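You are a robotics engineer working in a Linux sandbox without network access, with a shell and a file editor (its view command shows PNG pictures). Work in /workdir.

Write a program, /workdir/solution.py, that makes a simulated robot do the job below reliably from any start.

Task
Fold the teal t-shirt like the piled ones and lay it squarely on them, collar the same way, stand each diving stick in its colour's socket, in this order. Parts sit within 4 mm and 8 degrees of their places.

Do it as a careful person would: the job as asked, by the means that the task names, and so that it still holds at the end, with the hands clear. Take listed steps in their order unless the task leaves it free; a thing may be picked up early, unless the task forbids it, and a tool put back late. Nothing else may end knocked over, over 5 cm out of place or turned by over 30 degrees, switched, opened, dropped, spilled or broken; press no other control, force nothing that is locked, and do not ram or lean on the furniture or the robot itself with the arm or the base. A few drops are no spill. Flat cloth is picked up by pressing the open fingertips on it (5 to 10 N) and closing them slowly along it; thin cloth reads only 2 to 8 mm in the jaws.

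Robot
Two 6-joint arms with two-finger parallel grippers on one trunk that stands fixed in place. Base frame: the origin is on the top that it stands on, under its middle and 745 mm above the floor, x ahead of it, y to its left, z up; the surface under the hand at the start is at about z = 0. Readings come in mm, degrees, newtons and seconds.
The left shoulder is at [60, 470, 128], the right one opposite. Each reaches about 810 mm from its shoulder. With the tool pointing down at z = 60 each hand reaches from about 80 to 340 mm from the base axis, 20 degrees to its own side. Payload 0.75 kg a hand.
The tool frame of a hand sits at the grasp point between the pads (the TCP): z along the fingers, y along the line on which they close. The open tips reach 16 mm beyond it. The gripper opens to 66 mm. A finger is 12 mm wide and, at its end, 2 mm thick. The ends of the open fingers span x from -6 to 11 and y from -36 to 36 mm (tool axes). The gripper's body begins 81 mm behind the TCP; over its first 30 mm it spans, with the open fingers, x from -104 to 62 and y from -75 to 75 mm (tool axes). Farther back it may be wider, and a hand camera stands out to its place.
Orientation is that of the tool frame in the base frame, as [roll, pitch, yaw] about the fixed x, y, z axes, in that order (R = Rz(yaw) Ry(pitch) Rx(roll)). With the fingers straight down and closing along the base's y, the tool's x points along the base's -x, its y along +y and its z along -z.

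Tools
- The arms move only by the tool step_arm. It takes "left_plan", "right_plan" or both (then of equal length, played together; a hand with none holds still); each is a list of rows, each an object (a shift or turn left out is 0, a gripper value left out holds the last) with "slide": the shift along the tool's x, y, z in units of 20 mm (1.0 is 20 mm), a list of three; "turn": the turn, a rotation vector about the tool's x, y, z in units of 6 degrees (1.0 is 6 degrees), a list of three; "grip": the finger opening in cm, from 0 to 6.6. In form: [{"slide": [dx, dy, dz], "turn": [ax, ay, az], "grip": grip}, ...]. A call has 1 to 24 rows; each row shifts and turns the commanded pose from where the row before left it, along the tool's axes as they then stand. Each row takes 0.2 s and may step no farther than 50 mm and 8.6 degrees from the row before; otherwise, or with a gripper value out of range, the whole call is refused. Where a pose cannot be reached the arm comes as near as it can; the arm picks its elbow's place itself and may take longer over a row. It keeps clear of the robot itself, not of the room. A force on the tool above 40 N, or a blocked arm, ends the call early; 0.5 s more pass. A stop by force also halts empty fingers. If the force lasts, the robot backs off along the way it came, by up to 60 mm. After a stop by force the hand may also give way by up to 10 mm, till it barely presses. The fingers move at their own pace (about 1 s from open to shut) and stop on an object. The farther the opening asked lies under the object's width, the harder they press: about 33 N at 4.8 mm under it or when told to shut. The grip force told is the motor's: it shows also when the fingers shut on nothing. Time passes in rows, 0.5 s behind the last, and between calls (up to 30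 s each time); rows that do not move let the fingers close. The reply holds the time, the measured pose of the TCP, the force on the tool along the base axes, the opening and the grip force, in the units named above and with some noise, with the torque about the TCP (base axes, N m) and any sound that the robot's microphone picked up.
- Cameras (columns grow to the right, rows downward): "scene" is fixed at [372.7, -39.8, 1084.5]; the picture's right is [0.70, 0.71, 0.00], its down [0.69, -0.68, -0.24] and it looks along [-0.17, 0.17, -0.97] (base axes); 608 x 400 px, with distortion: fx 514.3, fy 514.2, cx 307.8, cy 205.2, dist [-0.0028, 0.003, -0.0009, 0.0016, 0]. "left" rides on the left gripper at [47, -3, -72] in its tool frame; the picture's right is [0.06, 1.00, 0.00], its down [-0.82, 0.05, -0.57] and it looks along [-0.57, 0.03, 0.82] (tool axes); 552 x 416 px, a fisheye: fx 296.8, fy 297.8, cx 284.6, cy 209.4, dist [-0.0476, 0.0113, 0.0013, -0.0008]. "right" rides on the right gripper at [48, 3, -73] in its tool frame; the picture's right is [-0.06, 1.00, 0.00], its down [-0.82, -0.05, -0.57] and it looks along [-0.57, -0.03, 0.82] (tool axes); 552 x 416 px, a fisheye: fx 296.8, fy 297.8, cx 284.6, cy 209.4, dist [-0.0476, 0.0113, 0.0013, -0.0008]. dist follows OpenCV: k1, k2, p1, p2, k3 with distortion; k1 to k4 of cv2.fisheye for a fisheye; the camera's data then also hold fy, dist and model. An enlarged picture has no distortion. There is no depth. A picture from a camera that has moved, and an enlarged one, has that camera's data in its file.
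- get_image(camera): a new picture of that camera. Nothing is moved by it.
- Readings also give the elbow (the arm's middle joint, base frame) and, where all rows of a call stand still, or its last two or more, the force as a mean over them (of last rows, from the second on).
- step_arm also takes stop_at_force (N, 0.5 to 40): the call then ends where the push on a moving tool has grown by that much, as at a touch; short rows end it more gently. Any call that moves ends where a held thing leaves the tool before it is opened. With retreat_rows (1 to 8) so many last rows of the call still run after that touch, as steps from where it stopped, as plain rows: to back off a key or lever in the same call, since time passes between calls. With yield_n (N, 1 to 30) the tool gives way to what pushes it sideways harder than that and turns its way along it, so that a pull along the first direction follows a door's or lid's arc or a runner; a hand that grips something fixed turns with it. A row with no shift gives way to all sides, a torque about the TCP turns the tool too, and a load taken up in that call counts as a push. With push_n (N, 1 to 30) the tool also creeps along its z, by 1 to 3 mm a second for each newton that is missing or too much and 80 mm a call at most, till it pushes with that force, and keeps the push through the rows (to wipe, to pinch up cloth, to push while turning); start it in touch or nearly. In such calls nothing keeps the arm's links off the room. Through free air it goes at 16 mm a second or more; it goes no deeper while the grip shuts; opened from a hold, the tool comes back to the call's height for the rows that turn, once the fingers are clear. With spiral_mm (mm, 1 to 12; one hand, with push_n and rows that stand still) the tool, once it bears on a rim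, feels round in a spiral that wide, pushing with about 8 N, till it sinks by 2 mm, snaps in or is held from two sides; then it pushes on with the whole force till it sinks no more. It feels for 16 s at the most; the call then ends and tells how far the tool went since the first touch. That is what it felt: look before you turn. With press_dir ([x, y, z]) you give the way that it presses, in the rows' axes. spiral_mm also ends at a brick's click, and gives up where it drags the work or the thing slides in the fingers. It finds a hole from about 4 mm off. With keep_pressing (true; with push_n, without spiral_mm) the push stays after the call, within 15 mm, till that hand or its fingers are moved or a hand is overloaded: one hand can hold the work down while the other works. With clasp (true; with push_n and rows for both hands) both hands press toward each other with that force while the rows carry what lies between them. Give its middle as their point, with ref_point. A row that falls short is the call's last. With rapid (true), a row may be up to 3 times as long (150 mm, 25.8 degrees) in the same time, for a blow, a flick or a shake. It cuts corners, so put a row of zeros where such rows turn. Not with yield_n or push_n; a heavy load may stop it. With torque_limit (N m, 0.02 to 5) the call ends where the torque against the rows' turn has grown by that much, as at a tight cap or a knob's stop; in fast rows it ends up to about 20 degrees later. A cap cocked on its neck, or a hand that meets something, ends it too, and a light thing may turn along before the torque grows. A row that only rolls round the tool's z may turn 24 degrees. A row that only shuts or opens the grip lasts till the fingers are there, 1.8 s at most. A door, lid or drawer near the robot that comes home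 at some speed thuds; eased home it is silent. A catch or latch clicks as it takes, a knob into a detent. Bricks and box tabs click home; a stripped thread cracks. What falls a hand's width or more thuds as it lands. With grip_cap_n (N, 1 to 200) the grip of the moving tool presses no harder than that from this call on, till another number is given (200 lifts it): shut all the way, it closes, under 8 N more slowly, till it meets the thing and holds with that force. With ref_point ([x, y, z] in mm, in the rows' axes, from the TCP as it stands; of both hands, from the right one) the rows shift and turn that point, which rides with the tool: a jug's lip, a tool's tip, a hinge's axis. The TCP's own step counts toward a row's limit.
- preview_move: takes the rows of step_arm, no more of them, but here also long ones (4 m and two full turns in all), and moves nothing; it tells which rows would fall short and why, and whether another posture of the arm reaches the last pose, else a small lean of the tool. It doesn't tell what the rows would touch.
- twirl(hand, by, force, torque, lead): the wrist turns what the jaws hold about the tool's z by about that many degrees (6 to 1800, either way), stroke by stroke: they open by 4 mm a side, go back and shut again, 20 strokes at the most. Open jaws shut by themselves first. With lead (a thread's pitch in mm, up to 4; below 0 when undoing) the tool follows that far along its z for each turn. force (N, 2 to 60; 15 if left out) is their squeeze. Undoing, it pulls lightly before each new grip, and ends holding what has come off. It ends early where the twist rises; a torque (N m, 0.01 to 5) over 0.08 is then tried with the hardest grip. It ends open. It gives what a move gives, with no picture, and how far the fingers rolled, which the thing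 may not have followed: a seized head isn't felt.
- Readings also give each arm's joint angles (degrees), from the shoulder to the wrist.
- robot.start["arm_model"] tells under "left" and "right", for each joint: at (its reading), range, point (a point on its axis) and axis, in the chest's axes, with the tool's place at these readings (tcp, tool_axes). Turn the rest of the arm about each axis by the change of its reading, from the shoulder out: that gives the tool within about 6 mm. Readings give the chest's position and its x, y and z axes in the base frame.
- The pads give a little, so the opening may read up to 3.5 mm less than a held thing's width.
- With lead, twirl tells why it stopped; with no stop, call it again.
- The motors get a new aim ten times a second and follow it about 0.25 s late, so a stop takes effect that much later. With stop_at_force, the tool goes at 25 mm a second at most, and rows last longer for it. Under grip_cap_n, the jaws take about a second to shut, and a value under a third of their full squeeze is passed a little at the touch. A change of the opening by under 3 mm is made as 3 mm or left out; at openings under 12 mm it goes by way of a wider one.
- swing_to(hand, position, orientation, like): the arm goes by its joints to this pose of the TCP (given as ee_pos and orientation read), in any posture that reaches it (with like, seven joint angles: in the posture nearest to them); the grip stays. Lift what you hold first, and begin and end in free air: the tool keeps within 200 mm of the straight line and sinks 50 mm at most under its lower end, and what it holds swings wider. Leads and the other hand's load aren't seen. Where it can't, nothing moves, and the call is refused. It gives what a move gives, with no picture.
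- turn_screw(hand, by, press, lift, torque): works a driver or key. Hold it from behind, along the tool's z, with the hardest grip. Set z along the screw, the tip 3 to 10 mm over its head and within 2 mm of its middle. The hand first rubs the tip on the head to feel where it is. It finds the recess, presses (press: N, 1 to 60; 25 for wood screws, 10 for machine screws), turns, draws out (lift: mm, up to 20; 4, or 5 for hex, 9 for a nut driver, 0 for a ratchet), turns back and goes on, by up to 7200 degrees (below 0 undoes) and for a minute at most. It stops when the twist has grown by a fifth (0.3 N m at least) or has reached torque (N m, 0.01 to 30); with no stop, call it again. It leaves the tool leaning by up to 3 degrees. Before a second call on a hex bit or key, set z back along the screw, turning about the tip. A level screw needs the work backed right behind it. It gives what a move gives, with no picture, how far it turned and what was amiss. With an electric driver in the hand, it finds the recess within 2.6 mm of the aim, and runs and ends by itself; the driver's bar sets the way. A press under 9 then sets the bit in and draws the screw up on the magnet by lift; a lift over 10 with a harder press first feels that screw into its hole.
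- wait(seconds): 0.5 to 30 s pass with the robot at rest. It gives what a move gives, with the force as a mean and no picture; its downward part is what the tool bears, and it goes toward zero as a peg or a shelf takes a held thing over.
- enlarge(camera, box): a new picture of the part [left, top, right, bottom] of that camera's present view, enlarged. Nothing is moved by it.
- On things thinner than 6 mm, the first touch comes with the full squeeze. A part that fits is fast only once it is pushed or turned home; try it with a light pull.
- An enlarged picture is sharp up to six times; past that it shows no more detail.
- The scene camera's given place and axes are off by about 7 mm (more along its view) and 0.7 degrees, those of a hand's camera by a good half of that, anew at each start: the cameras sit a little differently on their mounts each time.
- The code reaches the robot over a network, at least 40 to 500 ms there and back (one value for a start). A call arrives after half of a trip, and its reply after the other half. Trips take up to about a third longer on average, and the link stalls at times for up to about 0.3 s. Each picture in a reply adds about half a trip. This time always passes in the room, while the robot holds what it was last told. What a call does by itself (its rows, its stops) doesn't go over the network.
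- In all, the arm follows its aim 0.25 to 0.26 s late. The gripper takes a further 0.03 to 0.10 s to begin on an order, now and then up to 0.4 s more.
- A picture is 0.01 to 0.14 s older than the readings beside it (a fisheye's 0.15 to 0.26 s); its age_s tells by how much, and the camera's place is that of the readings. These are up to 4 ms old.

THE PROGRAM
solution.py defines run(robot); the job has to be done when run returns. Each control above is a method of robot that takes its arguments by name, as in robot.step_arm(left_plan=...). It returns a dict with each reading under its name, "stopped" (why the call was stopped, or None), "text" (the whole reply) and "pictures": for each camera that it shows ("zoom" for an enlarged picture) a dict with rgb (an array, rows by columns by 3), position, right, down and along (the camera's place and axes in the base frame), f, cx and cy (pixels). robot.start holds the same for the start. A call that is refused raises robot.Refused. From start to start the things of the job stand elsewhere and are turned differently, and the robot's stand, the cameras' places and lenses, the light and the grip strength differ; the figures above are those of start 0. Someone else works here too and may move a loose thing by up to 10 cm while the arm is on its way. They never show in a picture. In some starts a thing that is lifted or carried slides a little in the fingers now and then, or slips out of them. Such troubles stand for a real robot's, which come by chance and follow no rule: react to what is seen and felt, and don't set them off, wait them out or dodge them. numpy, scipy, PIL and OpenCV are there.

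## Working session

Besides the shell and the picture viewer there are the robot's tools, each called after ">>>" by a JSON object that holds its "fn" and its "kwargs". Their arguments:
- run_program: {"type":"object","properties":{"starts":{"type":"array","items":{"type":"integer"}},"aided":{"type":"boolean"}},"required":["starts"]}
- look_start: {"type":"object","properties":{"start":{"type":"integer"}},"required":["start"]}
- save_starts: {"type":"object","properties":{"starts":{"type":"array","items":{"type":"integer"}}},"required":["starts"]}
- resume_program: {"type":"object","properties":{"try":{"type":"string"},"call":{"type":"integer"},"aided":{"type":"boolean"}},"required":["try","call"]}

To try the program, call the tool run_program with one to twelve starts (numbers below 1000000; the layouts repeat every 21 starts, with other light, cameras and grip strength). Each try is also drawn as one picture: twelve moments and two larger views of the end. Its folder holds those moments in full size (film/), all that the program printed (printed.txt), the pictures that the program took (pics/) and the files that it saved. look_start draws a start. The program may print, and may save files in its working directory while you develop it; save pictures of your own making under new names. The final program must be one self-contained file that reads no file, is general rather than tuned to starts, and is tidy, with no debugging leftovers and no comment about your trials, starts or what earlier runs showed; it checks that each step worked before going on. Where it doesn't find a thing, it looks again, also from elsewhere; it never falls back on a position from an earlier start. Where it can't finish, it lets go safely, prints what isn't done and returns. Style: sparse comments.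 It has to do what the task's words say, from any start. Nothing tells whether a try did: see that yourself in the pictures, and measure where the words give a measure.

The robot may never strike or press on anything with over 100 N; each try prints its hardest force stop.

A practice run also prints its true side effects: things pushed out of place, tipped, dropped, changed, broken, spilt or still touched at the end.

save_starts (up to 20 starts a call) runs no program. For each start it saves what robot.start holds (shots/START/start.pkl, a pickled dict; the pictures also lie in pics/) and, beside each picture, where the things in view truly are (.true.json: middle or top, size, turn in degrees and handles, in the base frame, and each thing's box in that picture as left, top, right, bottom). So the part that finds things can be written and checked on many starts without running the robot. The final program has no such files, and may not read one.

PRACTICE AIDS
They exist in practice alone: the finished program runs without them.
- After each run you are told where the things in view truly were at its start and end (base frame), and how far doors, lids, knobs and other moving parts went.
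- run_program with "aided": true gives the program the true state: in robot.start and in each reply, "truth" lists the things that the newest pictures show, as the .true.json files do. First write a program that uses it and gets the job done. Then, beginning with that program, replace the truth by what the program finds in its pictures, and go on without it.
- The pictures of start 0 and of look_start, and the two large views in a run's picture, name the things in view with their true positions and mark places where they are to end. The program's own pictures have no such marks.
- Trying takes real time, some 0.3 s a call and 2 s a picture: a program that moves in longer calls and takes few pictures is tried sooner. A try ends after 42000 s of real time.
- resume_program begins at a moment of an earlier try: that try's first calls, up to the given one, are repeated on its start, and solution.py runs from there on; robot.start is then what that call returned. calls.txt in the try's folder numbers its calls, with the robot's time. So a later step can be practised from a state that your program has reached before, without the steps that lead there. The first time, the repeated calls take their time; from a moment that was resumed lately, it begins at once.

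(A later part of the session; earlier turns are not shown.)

```bash
cd /workdir/dev; cat src/e_shirt.py
```

```text
# ---------------------------------------------------------------- folding the shirt

LENGTH, HALF_WIDTH, DIAGONAL, FLAT_AREA, SMOOTH_AREA = 428.0, 150.0, 405.0, 112000.0, 122000.0
SLEEVE_FOLD, SLEEVE_AT, SLEEVE_BACK, HEM_FOLD, HEM_AT, CREASE = 65.0, 266.0, -24.0, 58.0, 22.0, 208.0
THIN_PINCH, HEM_PINCH, THICK_PINCH, SCOOP, HALF_APART = 26.0, 34.0, 50.0, 35.0, 66.0
FOLD_CORNER, HEM_ON_SLANT = (215, 70), (124, 251)
TIME_ALLOWED, TIME_TO_FOLD = 33000.0, 4000.0
TIME_ALLOWED = 9300.0  #D
ASIDE = vec(250, 330, 280), aim(-40, 90), 66


def roomiest(margins, xs, ys, angles):
    """The frame whose smallest margins are widest."""
    frames = (Frame((x, y), angle) for x, y, angle in itertools.product(xs, ys, angles))
    best = min(frames, key=lambda frame: np.exp(-np.hstack(margins(frame)) / 15).sum())  #D
    roomiest.margins = np.hstack(margins(best)).round().astype(int).tolist()  #D
    return best  #D
    return min(frames, key=lambda frame: np.exp(-np.hstack(margins(frame)) / 15).sum())  #F


def both(frame, s, w, z):
    """Places for the left and the right hand; s, w and z are each one number or one for each hand."""
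    return [at(frame.place(*p[:2]), p[2]) for p in np.broadcast(s, w, z)]


class ShirtJob:
    """Spreads the shirt on its front, folds its sides and its lower half, and turns it over onto the pile."""

    def __init__(self, rig, marks):
        self.rig, self.left, self.right = rig, rig.arms["left"], rig.arms["right"]
        self.deadline = rig.started + TIME_ALLOWED
        rig.move(right=park(rig, "right"))
        self.pile = find_pile(rig)
        self.sticks = vec([p[:2] + (0, d) for p in marks.values() for d in (-60, 0, 60)])
        self.look([(330, -430), (330, -200)])
        self.edge = table_edge(self.shirt.views)
        self.lane = roomiest(self.lane_margins, range(90, 240, 10), range(-440, -100, 10), range(0, 31, 3))
        rig.log('lane', self.lane.origin, self.lane.angle, 'edge', self.edge, roomiest.margins)  #D
        self.bed = roomiest(self.bed_margins, range(360, 480, 10), range(-180, -40, 10), range(70, 91, 5))
        rig.log('bed', self.bed.origin, self.bed.angle, roomiest.margins)  #D
        self.slant = roomiest(self.slant_margins, range(200, 440, 15), range(-560, -300, 15), range(40, 81, 5))
        rig.log('slant', self.slant.origin, self.slant.angle, roomiest.margins)  #D
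        self.hands = Hands(rig, self.pile, self.lane.place(270, 40), self.edge)
        self.lead, self.hem_near, self.draws, self.sleeves = None, None, 0, vec(0, 0)

    def spare_reach(self, points):
        """How much farther the left hand could pinch; beside the pile it has to stay steep to clear it."""
        ways = vec(points).reshape(-1, 2) - self.left.shoulder[:2]
        distances = norm(ways, axis=1)
        camera = self.left.shoulder[:2] + ways * (1 - 112 / distances)[:, None]
        return np.where(off_pile(self.pile, camera) < 20, 708, 746) - distances

    def spare_for_two(self, body):
        """How much reach the left hand has left when it helps to fold the hem up to the shoulders."""
        return self.spare_reach(body.place(16, 58))[0], 768 - self.left.distance(body.place(385, 58))

    def in_reach(self, places, reach):
        """Places for both hands, shifted as far as the left one needs."""
        way = self.left.shoulder - places[0]
        return places + at(unit(way[:2]), 0) * max(norm(way[:2]) - np.sqrt(reach ** 2 - way[2] ** 2), 0)

    def lane_margins(self, lane):
        """The lane is where the shirt is folded: it starts in the middle of the hem and runs toward the collar."""
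        corners = self.pile.places([(s, w) for s in (0, PILE_LENGTH) for w in (-PILE_WIDTH / 2, PILE_WIDTH / 2)])
        return (self.spare_reach(lane.places([(18, 139), FOLD_CORNER])) + (0, 30), vec(self.spare_for_two(lane)) + 12,
                (norm(lane.places([(5, -140), (5, -100), (5, -60)]) - self.right.shoulder[:2], axis=1).min() - 150) * 2,
                self.edge + vec(5, 30) - lane.places([(410, -60), (320, -230)])[:, 0],
                lane.local(corners)[:, 1].min() - HALF_WIDTH + 5,
                lane.local(self.sticks)[:, 1].min() - HALF_WIDTH,
                off_pile(self.pile, lane.places([(230, 195), (320, 230)])).min() / 2 + 45,
                660 - self.right.distance(lane.place(300, 220)),
                lane.place(20, 132)[0] - 85)

    def bed_margins(self, bed):
        """The bed is where the heap is drawn out into a long bundle: it starts at the bundle's head."""
        head, tail = bed.places([(0, 0), (-410, 0)])
        return (self.spare_reach(head) + 10, off_pile(self.pile, head) - 20, norm(self.sticks - head, axis=1).min() - 25,
                self.edge - 130 - tail[0], self.edge - 50 - head[0], 45 - abs(head[0] - 380) / 5, 30 - head[1] / 10,
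                bed.angle / 2)

    def slant_margins(self, slant):
        """The slant is where the shirt is laid by its diagonal: from a corner of the hem to a point of the neck."""
        neck, hem, hanging, sleeve, tail = slant.places([(DIAGONAL, 0), HEM_ON_SLANT, (0, 265), (420, 170), (-20, 0)])
        return (self.spare_reach([neck, hem]) - (-5, 15), off_pile(self.pile, [neck, hem]) - (25, 45),
                norm(hanging) - 160, hem[0] - 92, self.right.distance(hanging) - 130, self.edge - 15 - neck[0],
                norm(self.sticks - neck, axis=1).min() - 30, off_pile(self.pile, sleeve) / 4 + 40,
                55 - abs(slant.angle - 26 - self.lane.angle) / 2, self.right.distance(tail) - 155)

    def look(self, spots=None):
        rig = self.rig
        if norm(rig.pose("left")[0] - ASIDE[0]) > 40:
            rig.move(left=ASIDE)
        spots = self.lane.places([(60, 20), (300, 110), (280, -130)]) if spots is None else spots
        relief = 5 + PILE_TOP * (off_pile(self.pile, DESK.xy) < -6)
        self.shirt = survey(rig, "right", spots, pick_shirt, relief, [(300, 0), (300, -620), (250, 200), (450, -300)])
        if self.shirt is None:
            raise Trouble("the teal t-shirt was not found")
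        t = rig.truth.get('teal t-shirt')  #D
        if t: rig.log('   TRUE', vec(t['own_corners']).astype(int).tolist(), t['neck'], {k: v for k, v in t.items() if k not in ('own_corners', 'neck', 'name', 'corners', 'centre', 'box')})  #D
        return self.look_at_pile() if off_pile(self.pile, self.shirt.middle) < 15 else self.shirt

    def look_at_pile(self):
        """Look straight down the pile's corners, where something may hang over."""
        rig, spots = self.rig, self.pile.places([(15, 100), (15, -100), (PILE_LENGTH, -100), (PILE_LENGTH, 100)])
        relief = PILE_TOP + np.interp(self.pile.local(DESK.xy)[..., 0], (0, PILE_LENGTH), (4, 22))
        relief *= np.interp(off_pile(self.pile, DESK.xy), (40, 70), (1, 0.1))
        rig.move(left=ASIDE)
        views = [look_at(rig, "right", at(spot, PILE_TOP), 400) for spot in spots[1:3]]
        rig.move(right=park(rig, "right"))
        views += [look_at(rig, "left", at(spot, PILE_TOP + 4), 400) for spot in spots]
        self.shirt = survey(rig, "left", [], pick_shirt, relief, views=views) or self.shirt
        rig.move(left=ASIDE)
        return self.shirt

    def corners_toward(self, frame, way):
        """The shirt's left and right corner at its near (-1) or far (1) end."""
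        return [self.shirt.farthest(vec(way, side) @ frame.axes) for side in (1, -1)]

    def neck_point(self, collar):
        """The point of the neck from which the shirt comes to lie on its front."""
        self.draws = 0
        return collar.place(0, -NECK_POINT if face_up(self.shirt) else NECK_POINT)

    def draw_out(self):
        """Hang the shirt from a corner and lay it down lengthwise; tells whether the right hand could do so.

        If it cannot get at that corner, the left hand brings it over instead. The shirt comes down trailing on the
        camera's side of the hand: it turns over if it was pinched the other way round, or if the wrist rolls.
        """
        hands, shirt, bed = self.hands, self.shirt, self.bed
        piled, usual = off_pile(self.pile, shirt.middle) < -50, Frame(self.pile.origin, self.pile.angle + 180)
        collar = (find_collar(shirt, 75, 4.2, usual, 70, 35) or usual) if piled else find_collar(shirt, 110, 2.7)
        lead, self.lead = self.lead if collar is None else self.neck_point(collar), None
        if lead is not None and any(norm(shirt.outline[i] - lead) < 60 for i, _ in shirt.corners(0.45)):
            gaps = norm(shirt.outline - lead, axis=1)
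            peak = shirt.farthest(unit(lead - shirt.middle), gaps < max(45, gaps.min() + 15))
        else:
            peak = find_peak(shirt)
        out, tail = heading(peak - shirt.middle), bed.place(-410, 0)
        opening, depth = (34, 12) if piled else (55, 19)
        spot = hands.spot(shirt, peak, depth)
        hand = "right" if hands.gets_at("right", spot, out + 90) or not hands.gets_at("left", spot, out + 90) else "left"
        options = [hands.attitudes(hand, [spot + UP * 6], [out + flip]) for flip in (0, 180)]
        turn_over = lead is not None and face_up(shirt)
        flipped = options[1][0] - options[0][0] < (40 if turn_over else -8)
        frame = options[int(flipped)][1][0]
        self.rig.log('DRAW OUT', hand, peak, out, 'lead', lead, 'collar', find_collar.best, [round(o[0]) for o in options], 'over', turn_over, 'flipped', flipped)  #D
        hands.pinch(shirt, {hand: (peak, out + 90)}, {hand: frame}, opening, depth, 2.2)
        if hand == "left":
            hands.carry({"left": [(at(peak, 220), frame)]})
            self.lead = hands.lay_at_refuge("left", 490)
            hands.release(["left"], 45)
            self.look([self.lead, hands.refuge + (0, -80)])
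            return False
        toward, roll = self.right.toward(tail), 0
        if lead is not None and flipped != turn_over:
            roll = np.copysign(155, self.rig.joints("right")[[3, 5]].sum())
        hands.carry({"right": [(at(peak, 200), frame), (at(tail, 500), aim(toward, 10, roll))]}, rest=2)
        hands.carry({"right": [(at(tail, 430), aim(toward, 20, roll)),
                               (at(bed.place(-80, 0), 90), aim(bed.angle - 55, 55, roll)),
                               (at(bed.origin, 30), aim(bed.angle - 45, 65, roll))]}, stride=40)
        hands.release(["right"], 45)
        self.draws, self.lead = self.draws + 1, bed.place(20, 0)
        self.look(bed.places([(-100, 0), (-310, 0)]))
        return True

    def ends_of_bundle(self):
        """Its head, and the corner of its tail that is diagonally opposite when the shirt's back is up."""
        head = self.shirt.farthest(bearing(self.bed.angle))
        return head, self.shirt.farthest(bearing(heading(self.shirt.middle - head) + 36))

    def lay_by_diagonal(self, head, tail):
        """Hang the shirt between a point of its neck and a corner of its hem; laid down sideways, it shows the hem."""
        shirt = self.shirt
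        ends = vec([self.hands.spot(shirt, p, 14) for p in (head, tail)])
        span, across = min(norm(ends[0] - ends[1]) - 6, DIAGONAL + 10), heading(head - tail) + 90
        self.rig.log('DIAGONAL', head, tail, span)  #D
        spanned = lambda w, z: both(self.slant, (span, 0), w, z)
        self.hands.transport(shirt, {"left": (head, across), "right": (tail, across)},
                             [[ends + UP * 130, spanned(200, 330), spanned(265, 330)],
                              [spanned(265, 280), spanned(0, 25)]], 38, 14, 40)
        # Should the hem not show, the same end gets a second chance; after that the ends take turns.
        self.lead = self.slant.place(span + 15 if self.draws == 1 else -15, 0)
        self.hem_near = Frame(self.slant.place(-15, 0), self.slant.angle - 21), 66
        self.look(self.slant.places([(100, 130), (320, 90)]))

    def lay_by_hem(self, hem):
        """Hang the shirt from the corners of its hem and lay it down in the lane."""
        depth = THIN_PINCH / 2 - 2
        half, spot = norm(hem[0] - hem[1]) / 2, self.hands.spot(self.shirt, hem[0], depth)
        half = np.clip(half - depth, min(half + 5, 128), 139)
        if (self.spare_reach(hem[0])[0] < -15 or norm(spot[:2] - hem[0]) > 32
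                or not self.hands.gets_at("left", spot, heading(hem[0] - hem[1]) - 90)):
            hem = self.fetch(hem)
        along = heading(hem[0] - hem[1]) - 90
        start = vec([at(self.shirt.inset(p, depth) + bearing(along) * 25, 100) for p in hem])
        self.rig.log('HEM', hem[0], hem[1], norm(hem[0] - hem[1]), 'half', half)  #D
        spanned = lambda s, z: self.in_reach(both(self.lane, s, (half, -half), z), 792)
        lifting = [spanned(s, z) for s, z in ((200, 300), (320, 430), (430, 445), (500, 430))]
        laying = [spanned(s, z) for s, z in ((500, 290), (420, 230), (80, 50), (18, 22))]
        self.hands.transport(self.shirt, {"left": (hem[0], along), "right": (hem[1], along)},
                             [[start] + lifting, laying], THIN_PINCH, depth, 40)
        self.lead, self.hem_near = None, (Frame(self.lane.place(0, -HALF_WIDTH), self.lane.angle), 110)
        self.look()

    def fetch(self, hem):
        """The right hand takes the hem's left corner to the left hand, if need be onto the pile; returns the hem."""
        shirt, places = self.shirt, DESK.xy[::4, ::4].reshape(-1, 2)
        handy = (self.spare_reach(places) > 30) & (places[:, 0] > 125) & (np.abs(off_pile(self.pile, places) - 8) > 62)
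        cost = (norm(places - hem[0], axis=1) + 3 * np.maximum(315 - norm(places - hem[1], axis=1), 0)
                + 2 * np.maximum(shirt.depths[::4, ::4].ravel() + 15, 0) + 1e4 * ~handy)
        to, outward = places[cost.argmin()], unit(unit(hem[0] - hem[1]) + unit(hem[0] - shirt.middle))
        level = PILE_TOP * (off_pile(self.pile, to) < 0)
        self.rig.log('FETCH', hem[0], to - hem[0], 'to', to, level)  #D
        way = [at(hem[0], level + 60), at(to - outward * 70, level + 75), at(to, level + 20)]
        self.hands.transport(shirt, {"right": (hem[0], heading(outward) + 90)}, [way], 30, 12, 30)
        shirt = self.look([to, shirt.middle, hem[1]])
        corners = shirt.outline[[i for i, _ in shirt.corners(0.45)]]
        gaps = cdist([to + outward * 12, to + unit(hem[1] - to) * min(norm(hem[1] - to), 290)], corners)
        self.rig.log('  fetched', gaps.min(1, initial=np.inf))  #D
        if (gaps.min(1, initial=np.inf) > (45, 140)).any():
            raise Upset("the hem was lost")
        return corners[gaps.argmin(1)]

    def flat_frame(self, hem, skew):
        """The frame of a shirt that lies spread out, with the neck's points at s = LENGTH; else None."""
        middle, square = (hem[0] + hem[1]) / 2, heading(hem[0] - hem[1]) - 90
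        collar = find_collar(self.shirt, 150, 4.6, Frame(middle + bearing(square) * (LENGTH - 10), square), 75, 18)
        self.rig.log('collar', collar and (collar.origin, collar.angle, norm(collar.origin - middle), heading(collar.origin - middle)), find_collar.best, 'square', square, 'area', self.shirt.area)  #D
        if collar is None or self.shirt.area < FLAT_AREA or norm(collar.origin - middle) < LENGTH - 48:
            return None
        axis = heading(collar.origin - middle)
        if (max(abs(wrap(a - axis)) for a in (square, collar.angle)) > skew
                or abs(Frame(middle, axis).local(self.shirt.middle)[1]) > 26):
            return None
        angle = axis + wrap(collar.angle - axis) / 3
        return Frame(collar.origin - bearing(angle) * LENGTH, angle)

    def folds_left(self):
        return (self.deadline - time.time()) / TIME_TO_FOLD

    def spread(self):
        """Returns the frame of the shirt once it lies flat on its front."""
        self.hem_near, drapes, choosy = None, 0, self.folds_left() > 3
        while self.folds_left() > 0:
            hem = self.hem_near and find_hem(self.shirt, *self.hem_near)
            if drapes and self.shirt.area > FLAT_AREA:
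                hem = self.corners_toward(self.lane, -1)
            body = hem and self.flat_frame(hem, 11 + 3 * drapes)
            if body: self.rig.log('  body', body.origin, body.angle, 'reach', self.spare_reach(body.place(*FOLD_CORNER)), self.spare_for_two(body), 'face up', face_up(self.shirt))  #D
            if body and (face_up(self.shirt) or choosy and self.shirt.area < SMOOTH_AREA):
                hem, choosy, self.lead = None, False, self.neck_point(Frame(body.place(LENGTH, 0), body.angle))
            elif body and self.spare_reach(body.place(*FOLD_CORNER))[0] > -75:
                return body
            elif drapes and not body:
                collar = find_collar(self.shirt, 110, 3.3)
                self.rig.log('  any collar', collar and (collar.origin, collar.angle), find_collar.best)  #D
                if collar is not None and (drapes > 1 or abs(wrap(collar.angle - self.lane.angle)) > 60):
                    hem, self.lead = None, self.neck_point(collar)
            self.hem_near = hem and (Frame(hem[1], heading(hem[0] - hem[1]) - 90), 130)
            try:
                if hem is None or drapes > 1:
                    self.hem_near, drapes = None, 0
                    if self.draw_out():
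                        self.lay_by_diagonal(*self.ends_of_bundle())
                else:
                    drapes += 1
                    self.lay_by_hem(hem)
            except Upset as upset:  #D
                self.rig.log('UPSET', upset)  #D
            except Upset:  #F
                self.look()
        raise Trouble("the t-shirt could not be spread out")

    def follow(self, body, radius=30, turn=18):
        """The body's frame, moved along with the collar."""
        collar = find_collar(self.shirt, 75, 3.6, Frame(body.place(LENGTH, 0), body.angle), radius, turn)
        self.rig.log('  follow', collar and body.local(collar.origin), collar and collar.angle - body.angle, find_collar.best)  #D
        s, w = body.local(self.shirt.outline).T  #D
        self.rig.log('  sides', [(int(w[abs(s - x) < 8].max()), int(w[abs(s - x) < 8].min())) for x in range(15, 420, 48) if (abs(s - x) < 8).any()], 's', s.min(), s.max())  #D
        if collar is None:
            return body
        angle = collar.angle if abs(wrap(collar.angle - body.angle)) > 18 else body.angle
        return Frame(collar.origin - bearing(angle) * LENGTH, angle)

    def persist(self, step, body):
        """Carry out a step of the folding; it is tried again where the shirt has merely moved or been missed."""
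        for _ in range(3):
            area, middle = self.shirt.area, self.shirt.middle
            try:
                return step(body)
            except Upset as upset:  #D
                self.rig.log('UPSET', upset)  #D
            except Upset:  #F
                shift = self.look().middle - middle
                body = self.follow(Frame(body.origin + shift * (norm(shift) > 30), body.angle), 50, 40)
                if abs(self.shirt.area / area - 1) > 0.22:
                    break
        self.lead = self.neck_point(Frame(body.place(LENGTH, 0), body.angle))
        raise Upset("the folding came undone")

    def fold_in(self, body, side, edge, line, least, height, back):
        """Turn the cloth at a point of the edge over the line w = line, and carry it at least that far past it."""
        depth = THIN_PINCH / 2 - 2
        s, w = body.local(self.hands.spot(self.shirt, edge, depth))
        free = side * (w - line) - THIN_PINCH / 2
        radius, middle = (free + max(free, least)) / 2, line - side * max(least - free, 0) / 2
        self.rig.log('FOLD', side, 'at', s, w, 'line', line, 'free', free, 'to', middle - side * radius)  #D
        arc = [at(body.place(max(s, 28) - back * (1 - share) / 2, middle + side * radius * share), z)
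               for share, z in ((0.7, 14 + radius / 2), (0, 14 + radius * 0.75), (-0.7, height + radius * 0.35), (-1, height))]
        self.hands.transport(self.shirt, {"right": (edge, body.angle - side * 90)}, [arc], THIN_PINCH, depth, 28, True)

    def fold_flaps(self, body, edges, lines, leasts, height, back=0):
        folds = [fold for fold in zip((1, -1), edges, lines, leasts) if fold[0] * (body.local(fold[1])[1] - fold[2]) > 26]
        for fold in folds:
            self.fold_in(body, *fold, height, back)
        if folds:
            self.look(body.places([(95, 0), (325, 0)]))
            body = self.follow(body)
        return body

    def fold_sides(self, body):
        s, w = body.local(self.shirt.outline).T
        middle = np.clip((w[s < s.min() + 100].max() + w[s < s.min() + 100].min()) / 2, -10, 10)
        edges = [self.shirt.farthest(side * body.axes[1], np.abs(s - body.local(corner)[0] - HEM_AT) < 6)
                 for side, corner in zip((1, -1), self.corners_toward(body, -1))]
        self.sleeves = np.maximum(self.sleeves, [(side * w[np.abs(s - SLEEVE_AT - 20) < 8]).max() for side in (1, -1)])
        return self.fold_flaps(body, edges, (middle + HEM_FOLD, middle - HEM_FOLD), (48, 48), 16)

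    def fold_sleeves(self, body):
        """The sides have drawn the sleeves inward, so these are carried by the length they had lying flat."""
        s = body.local(self.shirt.outline)[:, 0]
        edges = [self.shirt.farthest(side * body.axes[1], np.abs(s - SLEEVE_AT) < 6) for side in (1, -1)]
        self.rig.log('  sleeves', self.sleeves)  #D
        lengths = np.clip(self.sleeves - THIN_PINCH + 2 - SLEEVE_FOLD, 70, 134)
        return self.fold_flaps(body, edges, (SLEEVE_FOLD, -SLEEVE_FOLD), lengths, 20, SLEEVE_BACK)

    def end_grips(self, frame, way, depth):
        """Grips for both hands at the shirt's near (-1) or far (1) end, and the s and w of the pinches."""
        s, w = frame.local(self.shirt.outline).T
        end = w[way * s > (way * s).max() - 55]
        if np.ptp(end) > 90:
            middle, apart = (end.max() + end.min()) / 2, np.clip(np.ptp(end) / 2 - 20, 52, HALF_APART)
            grips = {hand: (self.shirt.farthest(way * frame.axes[0], np.abs(w - middle - side * apart) < 4),
                            frame.angle + 180 * (way > 0))
                     for hand, side in (("left", 1), ("right", -1))}
            s, w = frame.local([self.hands.spot(self.shirt, edge, depth) for edge, _ in grips.values()]).T
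            if w[0] - w[1] > 66:
                return grips, s, w
        raise Upset("the shirt's end is not square")

    def swung(self, body, near_end):
        """Where the right hand should draw the near end, so that the shirt swings toward the left hand."""
        collar, length = body.place(LENGTH, 0), norm(body.place(LENGTH, 0) - near_end)

        def trailing(end):
            return Frame(end.origin - unit(collar - end.origin) * (LENGTH - length), heading(collar - end.origin))

        def margins(end):
            moved, s = trailing(end), LENGTH - length
            drag, aside = norm(collar - end.origin) - length, abs(Frame(near_end, heading(collar - near_end)).local(end.origin)[1])
            return (self.spare_reach(moved.places([(s + 16, 60), (max(s, CREASE) + 20, 66)])),
                    self.spare_for_two(moved)[1] + 10 + s, end.origin[0] - 70, self.right.distance(moved.place(s + 16, -55)) - 160,
                    off_pile(self.pile, moved.places([(x, 84) for x in np.linspace(s, LENGTH, 20)])).min() * 2,
                    drag - 0.35 * aside, 45 - (drag + aside) / 5)

        return trailing(roomiest(margins, near_end[0] + np.arange(-120, 1, 5), near_end[1] + np.arange(-30, 141, 5), [0]))

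    def draw_nearer(self, body):
        """Bring the folded shirt within the left hand's reach."""
        for allowed in (12, 20):
            _, s, w = self.end_grips(body, -1, 16)
            short = -min(self.spare_reach(body.place(s[0], w[0]))[0], self.spare_for_two(body)[1] + 6 + max(s[0] - 60, 0))
            if short < allowed:
                break
            edge = self.shirt.farthest(-body.axes[0], np.abs(body.local(self.shirt.outline)[:, 1] - w.mean()) < 4)
            length, moved = norm(body.place(LENGTH, 0) - edge), self.swung(body, edge)
            self.rig.log('NEARER', s, w, short, 'to', moved.origin, moved.angle, roomiest.margins)  #D
            way = [at(edge + body.axes[0] * 35, length / 6), at(moved.place(LENGTH - length * 0.92 + 30, 0), length / 4),
                   at(moved.place(LENGTH - length + 30, 0), 18)]
            self.hands.transport(self.shirt, {"right": (edge, body.angle)}, [way], 36, 16, 25)
            self.look(moved.places([(95, 0), (325, 0)]))
            body = self.follow(moved, 60)
        return body

    def fold_half(self, body):
        body, depth = self.draw_nearer(body), HEM_PINCH / 2 - 2
        grips, s, w = self.end_grips(body, -1, depth)
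        root = s + HEM_PINCH / 2
        run, shift = 2 * (CREASE - root), self.end_grips(body, 1, depth)[2].mean() - w.mean()
        self.rig.log('HALF', s, w, 'to', root + run, 'shift', shift)  #D
        arc = [self.in_reach(both(body, root + run * f, w + shift * f, 24 + run.mean() * z), 778)
               for f, z in ((0.08, 0.12), (0.28, 0.31), (0.5, 0.38), (0.72, 0.31), (0.92, 0.13), (1, 0))]
        self.hands.transport(self.shirt, grips, [arc], HEM_PINCH, depth, 35, True)
        self.look([body.place(CREASE + 110, 0)])
        return self.follow(body)

    def lay_on_pile(self, body):
        """Hang the folded shirt from its fold and draw it onto the pile."""
        collar = Frame(body.place(LENGTH, 0), body.angle)
        s, w = collar.local(self.shirt.outline).T
        end = w[s < s.min() + 55]
        frame = Frame(collar.origin, collar.angle - heading((200, (end.max() + end.min()) / 2)))
        s, w = frame.local(self.shirt.outline).T
        length, width, depth = -s.min(), np.ptp(w), THICK_PINCH / 2 * np.cos(np.radians(SCOOP))
        self.rig.log('TRANSFER', 'size', length, width, 'angle', frame.angle - collar.angle)  #D
        if abs(length - PILE_LENGTH) > 50 or abs(width - PILE_WIDTH) > 50:
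            raise Upset("the folded shirt is out of shape")
        grips, s, w = self.end_grips(frame, -1, depth)
        free, onto = -s - 6, Frame(self.pile.place(-3, 12.5), self.pile.angle - 3.7)
        top, end = PILE_TOP + free + 45, free + (PILE_LENGTH - length) / 2 + 8
        lifting = [self.in_reach(both(frame, s + ahead, w, z), 750) for ahead, z in ((35, 75), (80, 175), (100, top))]
        lifting.append(both(onto, 30, w, top))
        laying = [both(onto, end * f, w, PILE_TOP + free * z) for f, z in ((0.2, 0.86), (0.5, 0.58), (0.76, 0.3))]
        laying.append(both(onto, end, w, PILE_TOP + 24))
        ways = [[lifting + [both(onto, start, w, top), both(onto, start, w, PILE_TOP + free + min(start * 0.6, 0))], laying]
                for start in (-25, -5, 15)]
        costs = [self.hands.plan(self.shirt, grips, legs, depth, True, SCOOP)[0] + 25 * i for i, legs in enumerate(ways)]
        self.rig.log('  grips', s, w, 'free', free, 'costs', vec(costs))  #D
        self.hands.transport(self.shirt, grips, ways[np.argmin(costs)], THICK_PINCH, depth, 30, True, SCOOP)
        self.look_at_pile()

    def turn_onto_pile(self, body):
        rig = self.rig
        body = self.draw_nearer(body)
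        rig.move(right=park(rig, "right"))
        self.pile = self.hands.pile = find_pile(rig, self.pile.place(PILE_LENGTH / 2, 0))
        rig.move(left=ASIDE)
        self.lay_on_pile(body)

    def flaw(self):
        """The worst flaw of the shirt's shape and of its place on the pile; 1 is the limit."""
        shirt, size = self.shirt, vec(PILE_LENGTH, PILE_WIDTH)
        frame = squared(shirt.outline, self.pile.angle)[0]
        own, placed = frame.local(shirt.outline), self.pile.local(shirt.outline) - (PILE_LENGTH / 2, 0)
        overhang = np.r_[placed.max(0), -placed.min(0)] - np.tile(size / 2, 2)
        collar = find_collar(shirt, 75, 4.2, Frame(frame.origin, frame.angle + 180), 55, 30)
        sun = coloured(shirt.rgb, "yellow") & shirt.mask
        shape = np.inf if collar is None or not face_up(shirt) else vec(
            *np.abs(np.ptp(own, axis=0) - size) / 22, (1 - shirt.area / np.ptp(own, axis=0).prod()) / 0.18,
            abs(frame.local(collar.origin)[1]) / 22, abs(wrap(collar.angle - frame.angle - 180)) / 13,
            abs(frame.local(DESK.xy[sun].mean(0))[1]) / 17, creases(shirt, sun, frame) / 1350)
        place = vec(overhang.max() / 13, -overhang.min() / 22, abs(wrap(frame.angle - self.pile.angle)) / 8)
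        self.rig.log('RESULT', 'size', np.ptp(own, axis=0), 'overhang far,left,near,right', overhang, 'angle', frame.angle - self.pile.angle, 'shape l,w,fill,collar,turn,sun,crease', shape * 100, 'place', place * 100, find_collar.best)  #D
        self.rig.log('   TRUE', self.rig.truth.get('teal t-shirt'), self.rig.truth.get('folded white t-shirt'))  #D
        for swing, slant in ((-50, 55), (0, 62)): look_at(self.rig, 'left', at(self.pile.place(115, 0), 55), 270, swing, slant, lowest=110); self.rig.log('oblique')  #D
        self.rig.move(left=ASIDE)  #D
        return max(np.max(shape), place.max())

    def run(self):
        """A shirt that ends up untidy is taken off the pile and folded afresh."""
        for attempt in itertools.count():  #D
            self.rig.log('ATTEMPT', attempt)  #D
        while True:  #F
            try:
                body, self.sleeves = self.spread(), vec(0, 0)
                for step in (self.fold_sides, self.fold_sleeves, self.fold_half, self.turn_onto_pile):
                    body = self.persist(step, body)
                if self.flaw() < 1.1:  #D
                if self.flaw() < 1.04 + 0.26 / max(self.folds_left(), 1):  #F
                    return
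            except Upset as upset:  #D
                self.rig.log('UPSET', upset)  #D
            except Upset:  #F
                self.look()
            if self.folds_left() < 0.42:  #D
            if self.folds_left() < 0.7:  #F
                raise Trouble("the t-shirt does not lie neatly on the pile")
```

```bash
cd /workdir/dev; cat src/d_cloth.py; cat src/z_main.py; cat build.py
```

```text
# ---------------------------------------------------------------- handling cloth

DIPS = (-10, 5, 20, 30, 38, 44, 50, 56, 62, 70, 80, 90, 100, 110, 125, 140, 155, 170)
LEANS = vec(list(itertools.product(range(-60, 61, 15), DIPS, range(-80, 81, 20))))
LEAN_FRAMES = vec([aim(twist, dip) @ spin("x", side) for twist, dip, side in LEANS])
TRAIL, COMB = 40.0, 35.0


class Upset(Trouble):
    """The cloth has slipped, or is not where it was seen."""


def off_pile(pile, points):
    s, w = np.moveaxis(pile.local(points), -1, 0)
    return np.maximum(np.abs(s - PILE_LENGTH / 2) - PILE_LENGTH / 2, np.abs(w) - PILE_WIDTH / 2)


class Hands:
    """Pinches cloth, carries it and lets it go. Places are those of the fingertips.

    A grip is a point of the cloth's edge and the direction along which the fingers are to close.
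    """

    def __init__(self, rig, pile, refuge, table_end):
        self.rig, self.pile, self.refuge, self.table_end = rig, pile, refuge, table_end

    def spot(self, shirt, edge, depth):
        """Where to pinch: that far inside the edge, clear of the pile's side and of the table's end."""
        depth = min(depth, shirt.depths.max())
        places, deeper = DESK.xy[shirt.depths >= depth], shirt.depths[shirt.depths >= depth] - depth
        cost = (norm(places - edge, axis=1) + 1.5 * deeper + 120 * (np.abs(off_pile(self.pile, places) - 4) < 18)
                + 60 * (places[:, 0] > self.table_end - 14))
        p = places[(cost < cost.min() + 3) & (norm(places - places[cost.argmin()], axis=1) < 18)].mean(0)
        return at(p, PILE_TOP * (off_pile(self.pile, p) < 0))

    def attitudes(self, hand, path, azimuths, partner=None, last_axis=None, tilt=np.eye(3)):
        """Cost and tool frames of the smoothest clear way along a path that begins with a pinch."""
        arm, steps, total, before = self.rig.arms[hand], [], None, None
        for i, tips in enumerate(path):
            frames = (np.eye(3) if i else tilt) @ spin("z", azimuths[i]) @ LEAN_FRAMES
            places = tips - frames[..., 2] * TIP
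            q, ok = arm.comfortable(places, frames)
            hull = hull_of(places, frames)
            gaps = [arm.room(places, frames) - 8, (hull[..., 2] - PILE_TOP * (off_pile(self.pile, hull) < 12)).min(1)]
            if partner is not None:
                gaps.append((((tips + partner[i]) / 2 - hull) @ unit(partner[i] - tips)).min(1) * 1.5 + 6)
            cost = ((((LEANS - (0, 90, 0)) / (25, 45, 40 if i else 1)) ** 2).sum(1) + 200 * ~ok
                    + 100 * (gaps[0] < 0) + 100 * (gaps[1] < 10) + (np.maximum(22 - vec(gaps), 0) ** 2).sum(0) / 30
                    + np.maximum(42 - q[:, 2], 0) ** 2 / 40)
            if not i:
                above, usable = arm.comfortable(places - frames[..., 2] * 40 + UP * 45, frames)
                cost += 30 * ~usable + np.clip(np.abs(above - q)[:, 3:].max(1) - 20, 0, 40) ** 2 / 50
            if last_axis is not None and i == len(path) - 1:
                cost += 25 * ((frames[..., 2] - last_axis) ** 2).sum(1)
            keep = np.argsort(cost)[:400]
            state = np.c_[q[keep, 3:] / 35, frames[keep].reshape(-1, 9) * 2]
            sums = total[:, None] + cdist(before, state, "sqeuclidean") if i else np.zeros((1, len(keep)))
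            steps.append((frames[keep], sums.argmin(0)))
            total, before = sums.min(0) + cost[keep], state
        chosen, k = [], total.argmin()
        for frames, links in reversed(steps):
            chosen.insert(0, frames[k])
            k = links[k]
        return total.min(), chosen

    def gets_at(self, hand, place, closing):
        return min(self.attitudes(hand, [place + UP * 6], [closing + flip])[0] for flip in (90, -90)) < 100

    def plan(self, shirt, grips, legs, depth, turning, scoop):
        """Cost of a transport, and its legs as poses for each hand; the first of them is the pinch."""
        path, ends = [vec([self.spot(shirt, edge, depth) + UP * (6 + 0.4 * scoop) for edge, _ in grips.values()])], [0, 1]
        for leg in legs:
            for point in vec(leg).reshape(len(leg), -1, 3):
                path += list(np.linspace(path[-1], point, int(norm(point - path[-1], axis=1).max() / 70) + 2)[1:])
            ends.append(len(path))
        path = vec(path)
        path[1:, :, 2] = np.maximum(path[1:, :, 2], (PILE_TOP + 14) * (off_pile(self.pile, path[1:]) < 25))
        line, onward = heading((path[:, 0] - path[:, -1]).T), heading((path[-1] - path[-3])[0])
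        last_axis = aim(onward + 180, 90 - TRAIL)[:, 2] if turning else None
        poses, total = {}, 0
        for k, (hand, (_, closing)) in enumerate(grips.items()):
            partner = path[:, 1 - k] if len(grips) > 1 else None
            tilt = turned(np.cross(at(bearing(closing), 0), UP) * scoop)
            cost, frames = min((self.attitudes(hand, path[:, k], closing + flip + line - line[0], partner, last_axis, tilt)
                                for flip in (90, -90)), key=lambda option: option[0])
            poses[hand], total = [by_tips(p, frame) for p, frame in zip(path[:, k], frames)], total + cost
            self.rig.log('  plan', hand, 'cost', cost, 'far', round(self.rig.arms[hand].distance(path[0, k])), 'dips', [round(np.degrees(np.arcsin(-f[2, 2]))) for f in frames], 'trail', round(np.degrees(np.arcsin(frames[-1][:, 2] @ -at(bearing(onward), 0)))))  #D
        return total, [{hand: poses[hand][i:j] for hand in poses} for i, j in zip(ends, ends[1:])]

    def transport(self, shirt, grips, legs, opening, depth, stride, turning=False, scoop=0.0):
        """Pinch, follow each leg's waypoints (a place for each hand), and let go.

        Where the cloth is turned over, the fingers trail at the end and comb out the pinched edge.
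        To take all layers of a thick fold, they lean by the angle scoop, so that one of them gets under it.
        """
        first, *stages = self.plan(shirt, grips, legs, depth, turning, scoop)[1]
        self.pinch(shirt, grips, {hand: poses[0][1] for hand, poses in first.items()}, opening, depth, 6.6 * (scoop > 0))
        for i, stage in enumerate(stages):
            self.carry({h: [(p + UP * 5 * (i == 0), f) for p, f in poses] for h, poses in stage.items()},
                       stride=stride, rest=3 * (stage is not stages[-1]))
            if turning or stage is stages[-1]:
                self.rig.settle(6, 1, **{hand: poses[-1] for hand, poses in stage.items()})
                self.rig.log('   goal', *[tips_of(p[-1]) for p in stage.values()], 'off', *[self.rig.tips(h) - tips_of(p[-1]) for h, p in stage.items()])  #D
        onward = unit(at(vec(legs[-1][-1]).reshape(-1, 3)[0] - vec(legs[-1][0]).reshape(-1, 3)[0], 0))
        self.release(list(grips), opening * 0.75, onward * COMB * turning)

    def pinch(self, shirt, grips, frames, opening, depth, thickness=0.0):
        rig, seen = self.rig, {}

        def lowered(hand, cloth):
            frame = frames[hand]
            height = 2 + np.abs(frame[2]) @ (9, opening / 2, 0)
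            return by_tips(self.spot(cloth, grips[hand][0], depth) + UP * height, frame)

        if not all(rig.arms[hand].reaches(lowered(hand, shirt)) for hand in grips):
            raise Upset("the cloth lies out of reach")
        for hand in sorted(grips, reverse=True):
            p, frame = lowered(hand, shirt)
            rig.move(**{hand: (p - frame[:, 2] * 40 + UP * 45, frame, opening)}, rest=1)
            seen[hand] = revised(shirt, rig.look(hand), shirt.height)
            rig.log('  hover', hand, rig.joints(hand)[3:], 'edge off', seen[hand].depth(grips[hand][0]), 'shift', (lowered(hand, seen[hand])[0] - p)[:2])  #D
            if seen[hand].depth(grips[hand][0]) > 26 or norm((lowered(hand, seen[hand])[0] - p)[:2]) > 34:
                self.withdraw(list(seen))
                raise Upset("the shirt has been moved")
        empty = list(grips)
        for share in (1, 0.9, 0):
            poses = {hand: lowered(hand, seen[hand]) for hand in empty}
            rig.move(**{h: [(p + at(-50 * frame[2, 1] * frame[:, 1], 25), frame, opening), (p, frame)]
                        for h, (p, frame) in poses.items()})
            if any(norm(rig.pose(h)[0] - p) > 35 for h, (p, _) in poses.items()):
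                rig.state('astray', poses)  #D
                break
            for hand, (p, _) in poses.items():
                rig.log('   want', hand, tips_of(poses[hand]), 'at', rig.tips(hand))  #D
                self.close_on(hand, p, opening)
            empty = [hand for hand in empty if not self.holds(hand) or rig.width(hand) < thickness * share]
            if not empty:
                return
            if share < 1 or not thickness:
                depth, opening = depth + (4 if thickness else 7), min(opening + 14, 60)
            rig.grip(empty, opening, 1)
            rig.move(**{hand: (rig.pose(hand)[0] + UP * 30, frames[hand]) for hand in empty})
        self.release(list(grips), opening)
        raise Upset("the fingers did not take the cloth")

    def close_on(self, hand, goal, opening):
        """Press the open fingertips on the cloth and close them along it."""
        rig = self.rig
        here, frame = rig.pose(hand)
        off = at(goal - here, 0)
        rows = [row(frame.T @ off * min(1, 15 / (norm(off) + 1e-9)))] + [row()] * (4 + int(abs(here[2] - goal[2]) / 6))
        sinking = -frame[2] * abs(frame[2, 1]) * opening / 12
        rows += [row(sinking + ((-1) ** i, 0, 0), opening=opening * i / 4) for i in (3, 2, 1, 0)]
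        done = rig.step({hand: rows}, push_n=6, press_dir=(frame.T @ -UP).tolist())
        rig.state('shut', [hand])  #D
        if not done or rig.last[hand + "_grasp_force"] < (3 if rig.width(hand) < 5.5 else 6.5):
            rig.grip([hand], 0, 1)
            rig.state('shut again', [hand])  #D
        for _ in range(2):
            if rig.last[hand + "_grasp_force"] < 6.5 and 0.9 < rig.width(hand) < 5.5:
                rig.step({hand: [row((1, 0, 0), opening=rig.width(hand)), row((-1, 0, 0), opening=0)]})
                rig.state('shut anew', [hand])  #D

    def holds(self, hand):
        return 0.9 < self.rig.width(hand) < 17

    def carry(self, poses, **options):
        done = self.rig.move(**poses, **options)
        self.rig.state('carried', poses)  #D
        if not done or not all(self.holds(hand) for hand in poses):
            self.put_down(list(poses))
            raise Upset("the shirt slipped out of the fingers")

    def put_down(self, hands):
        """Lay what still hangs from a hand on the free part of the table, with the held corner drawn out."""
        rig, holding = self.rig, [hand for hand in hands if self.holds(hand)][-1:]
        self.release([hand for hand in hands if hand not in holding], 40)
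        for hand in holding:
            if rig.tips(hand)[2] > 150:
                rig.move(**{h: park(rig, h) for h in hands if h != hand})
                self.lay_at_refuge(hand, rig.tips(hand)[2] + 60)
            self.release([hand], 40)

    def lay_at_refuge(self, hand, height):
        """Returns the place where the held corner comes to lie."""
        arm, poses = self.rig.arms[hand], []
        toward, distance = arm.toward(self.refuge), arm.distance(self.refuge)
        for ahead, z, dip in ((60, height, 25), (20, 160, 40), (-110, 45, 55)):
            out = min(distance + ahead, np.sqrt(765 ** 2 - (z - arm.shoulder[2]) ** 2))
            poses.append(by_tips(at(arm.shoulder[:2] + bearing(toward) * out, z), aim(toward, dip)))
        self.rig.move(**{hand: poses})
        return self.rig.tips(hand)[:2]

    def release(self, hands, opening, onward=0):
        if hands:
            self.rig.grip(hands, opening, 1)
            self.withdraw(hands, onward)

    def withdraw(self, hands, onward=0):
        away = {}
        for hand in hands:
            p, frame = self.rig.pose(hand)
            if self.rig.arms[hand].room(p + onward, frame) > 0:
                p = p + onward
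            back = p - frame[:, 2] * 25 + UP * 25
            away[hand] = [(p, frame), (back, frame), (at(back - frame[:, 2] * 30, max(back[2] + 40, 160)), frame, 66)]
        self.rig.move(**away, stride=32)


# ---------------------------------------------------------------- the job

def stand_clear(rig):
    """Open the fingers and take both hands out of the way."""
    for hand in ("right", "left"):
        p, frame = rig.pose(hand)
        if rig.width(hand) < 30:
            rig.grip([hand], 40, 1)
        rig.move(**{hand: [(at(p, max(p[2], 240)), frame), park(rig, hand)]})


def run(robot):
    rig, marks, shirt = Rig(robot), {}, None
    for part in ("t-shirt", "diving sticks"):
        if part != "t-shirt" and time.time() - rig.t0 > 10300: break  #D
        try:
            marks = marks or calibrate(rig)
            if part == "t-shirt":
                shirt = ShirtJob(rig, marks)
                shirt.run()
            else:
                StickJob(rig, marks, shirt and shirt.pile).run()
        except (Trouble, robot.Refused) as trouble:
            rig.log('TROUBLE', trouble)  #D
            print(f"Not done ({part}): {trouble}")
        except Exception as e:  #D
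            import traceback; rig.log(traceback.format_exc()); print('EXC', repr(e)[:100], [(x.name, x.lineno) for x in traceback.extract_tb(e.__traceback__)][-2:])  #D
        stand_clear(rig)
    rig.log('END', [(n, t.get('centre'), t.get('tilt')) for n, t in rig.truth.items()])  #D
"""build.py [final] : joins src/*.py into solution.py; lines tagged #D are for development, #F for the final file"""
import sys,glob,re
final='final' in sys.argv; extra=[a for a in sys.argv[1:] if a.endswith('.py')]
src=''.join(open(f).read() for f in sorted(glob.glob('/workdir/dev/src/*.py'))+extra)
out=[]
for l in src.split('\n'):
    if l.endswith('#D'):
        if not final: out.append(l)
    elif l.endswith('#F'):
        if final: out.append(l[:-2].rstrip())
    else: out.append(l)
txt='\n'.join(out)
if final: txt=re.sub(r'\n{3,}(?=[ ]+\S)','\n\n',re.sub(r'\n{4,}','\n\n\n',txt))
open('/workdir/solution.py','w').write(txt)
if not final: open('/workdir/dev/sol.py','w').write(txt)
```

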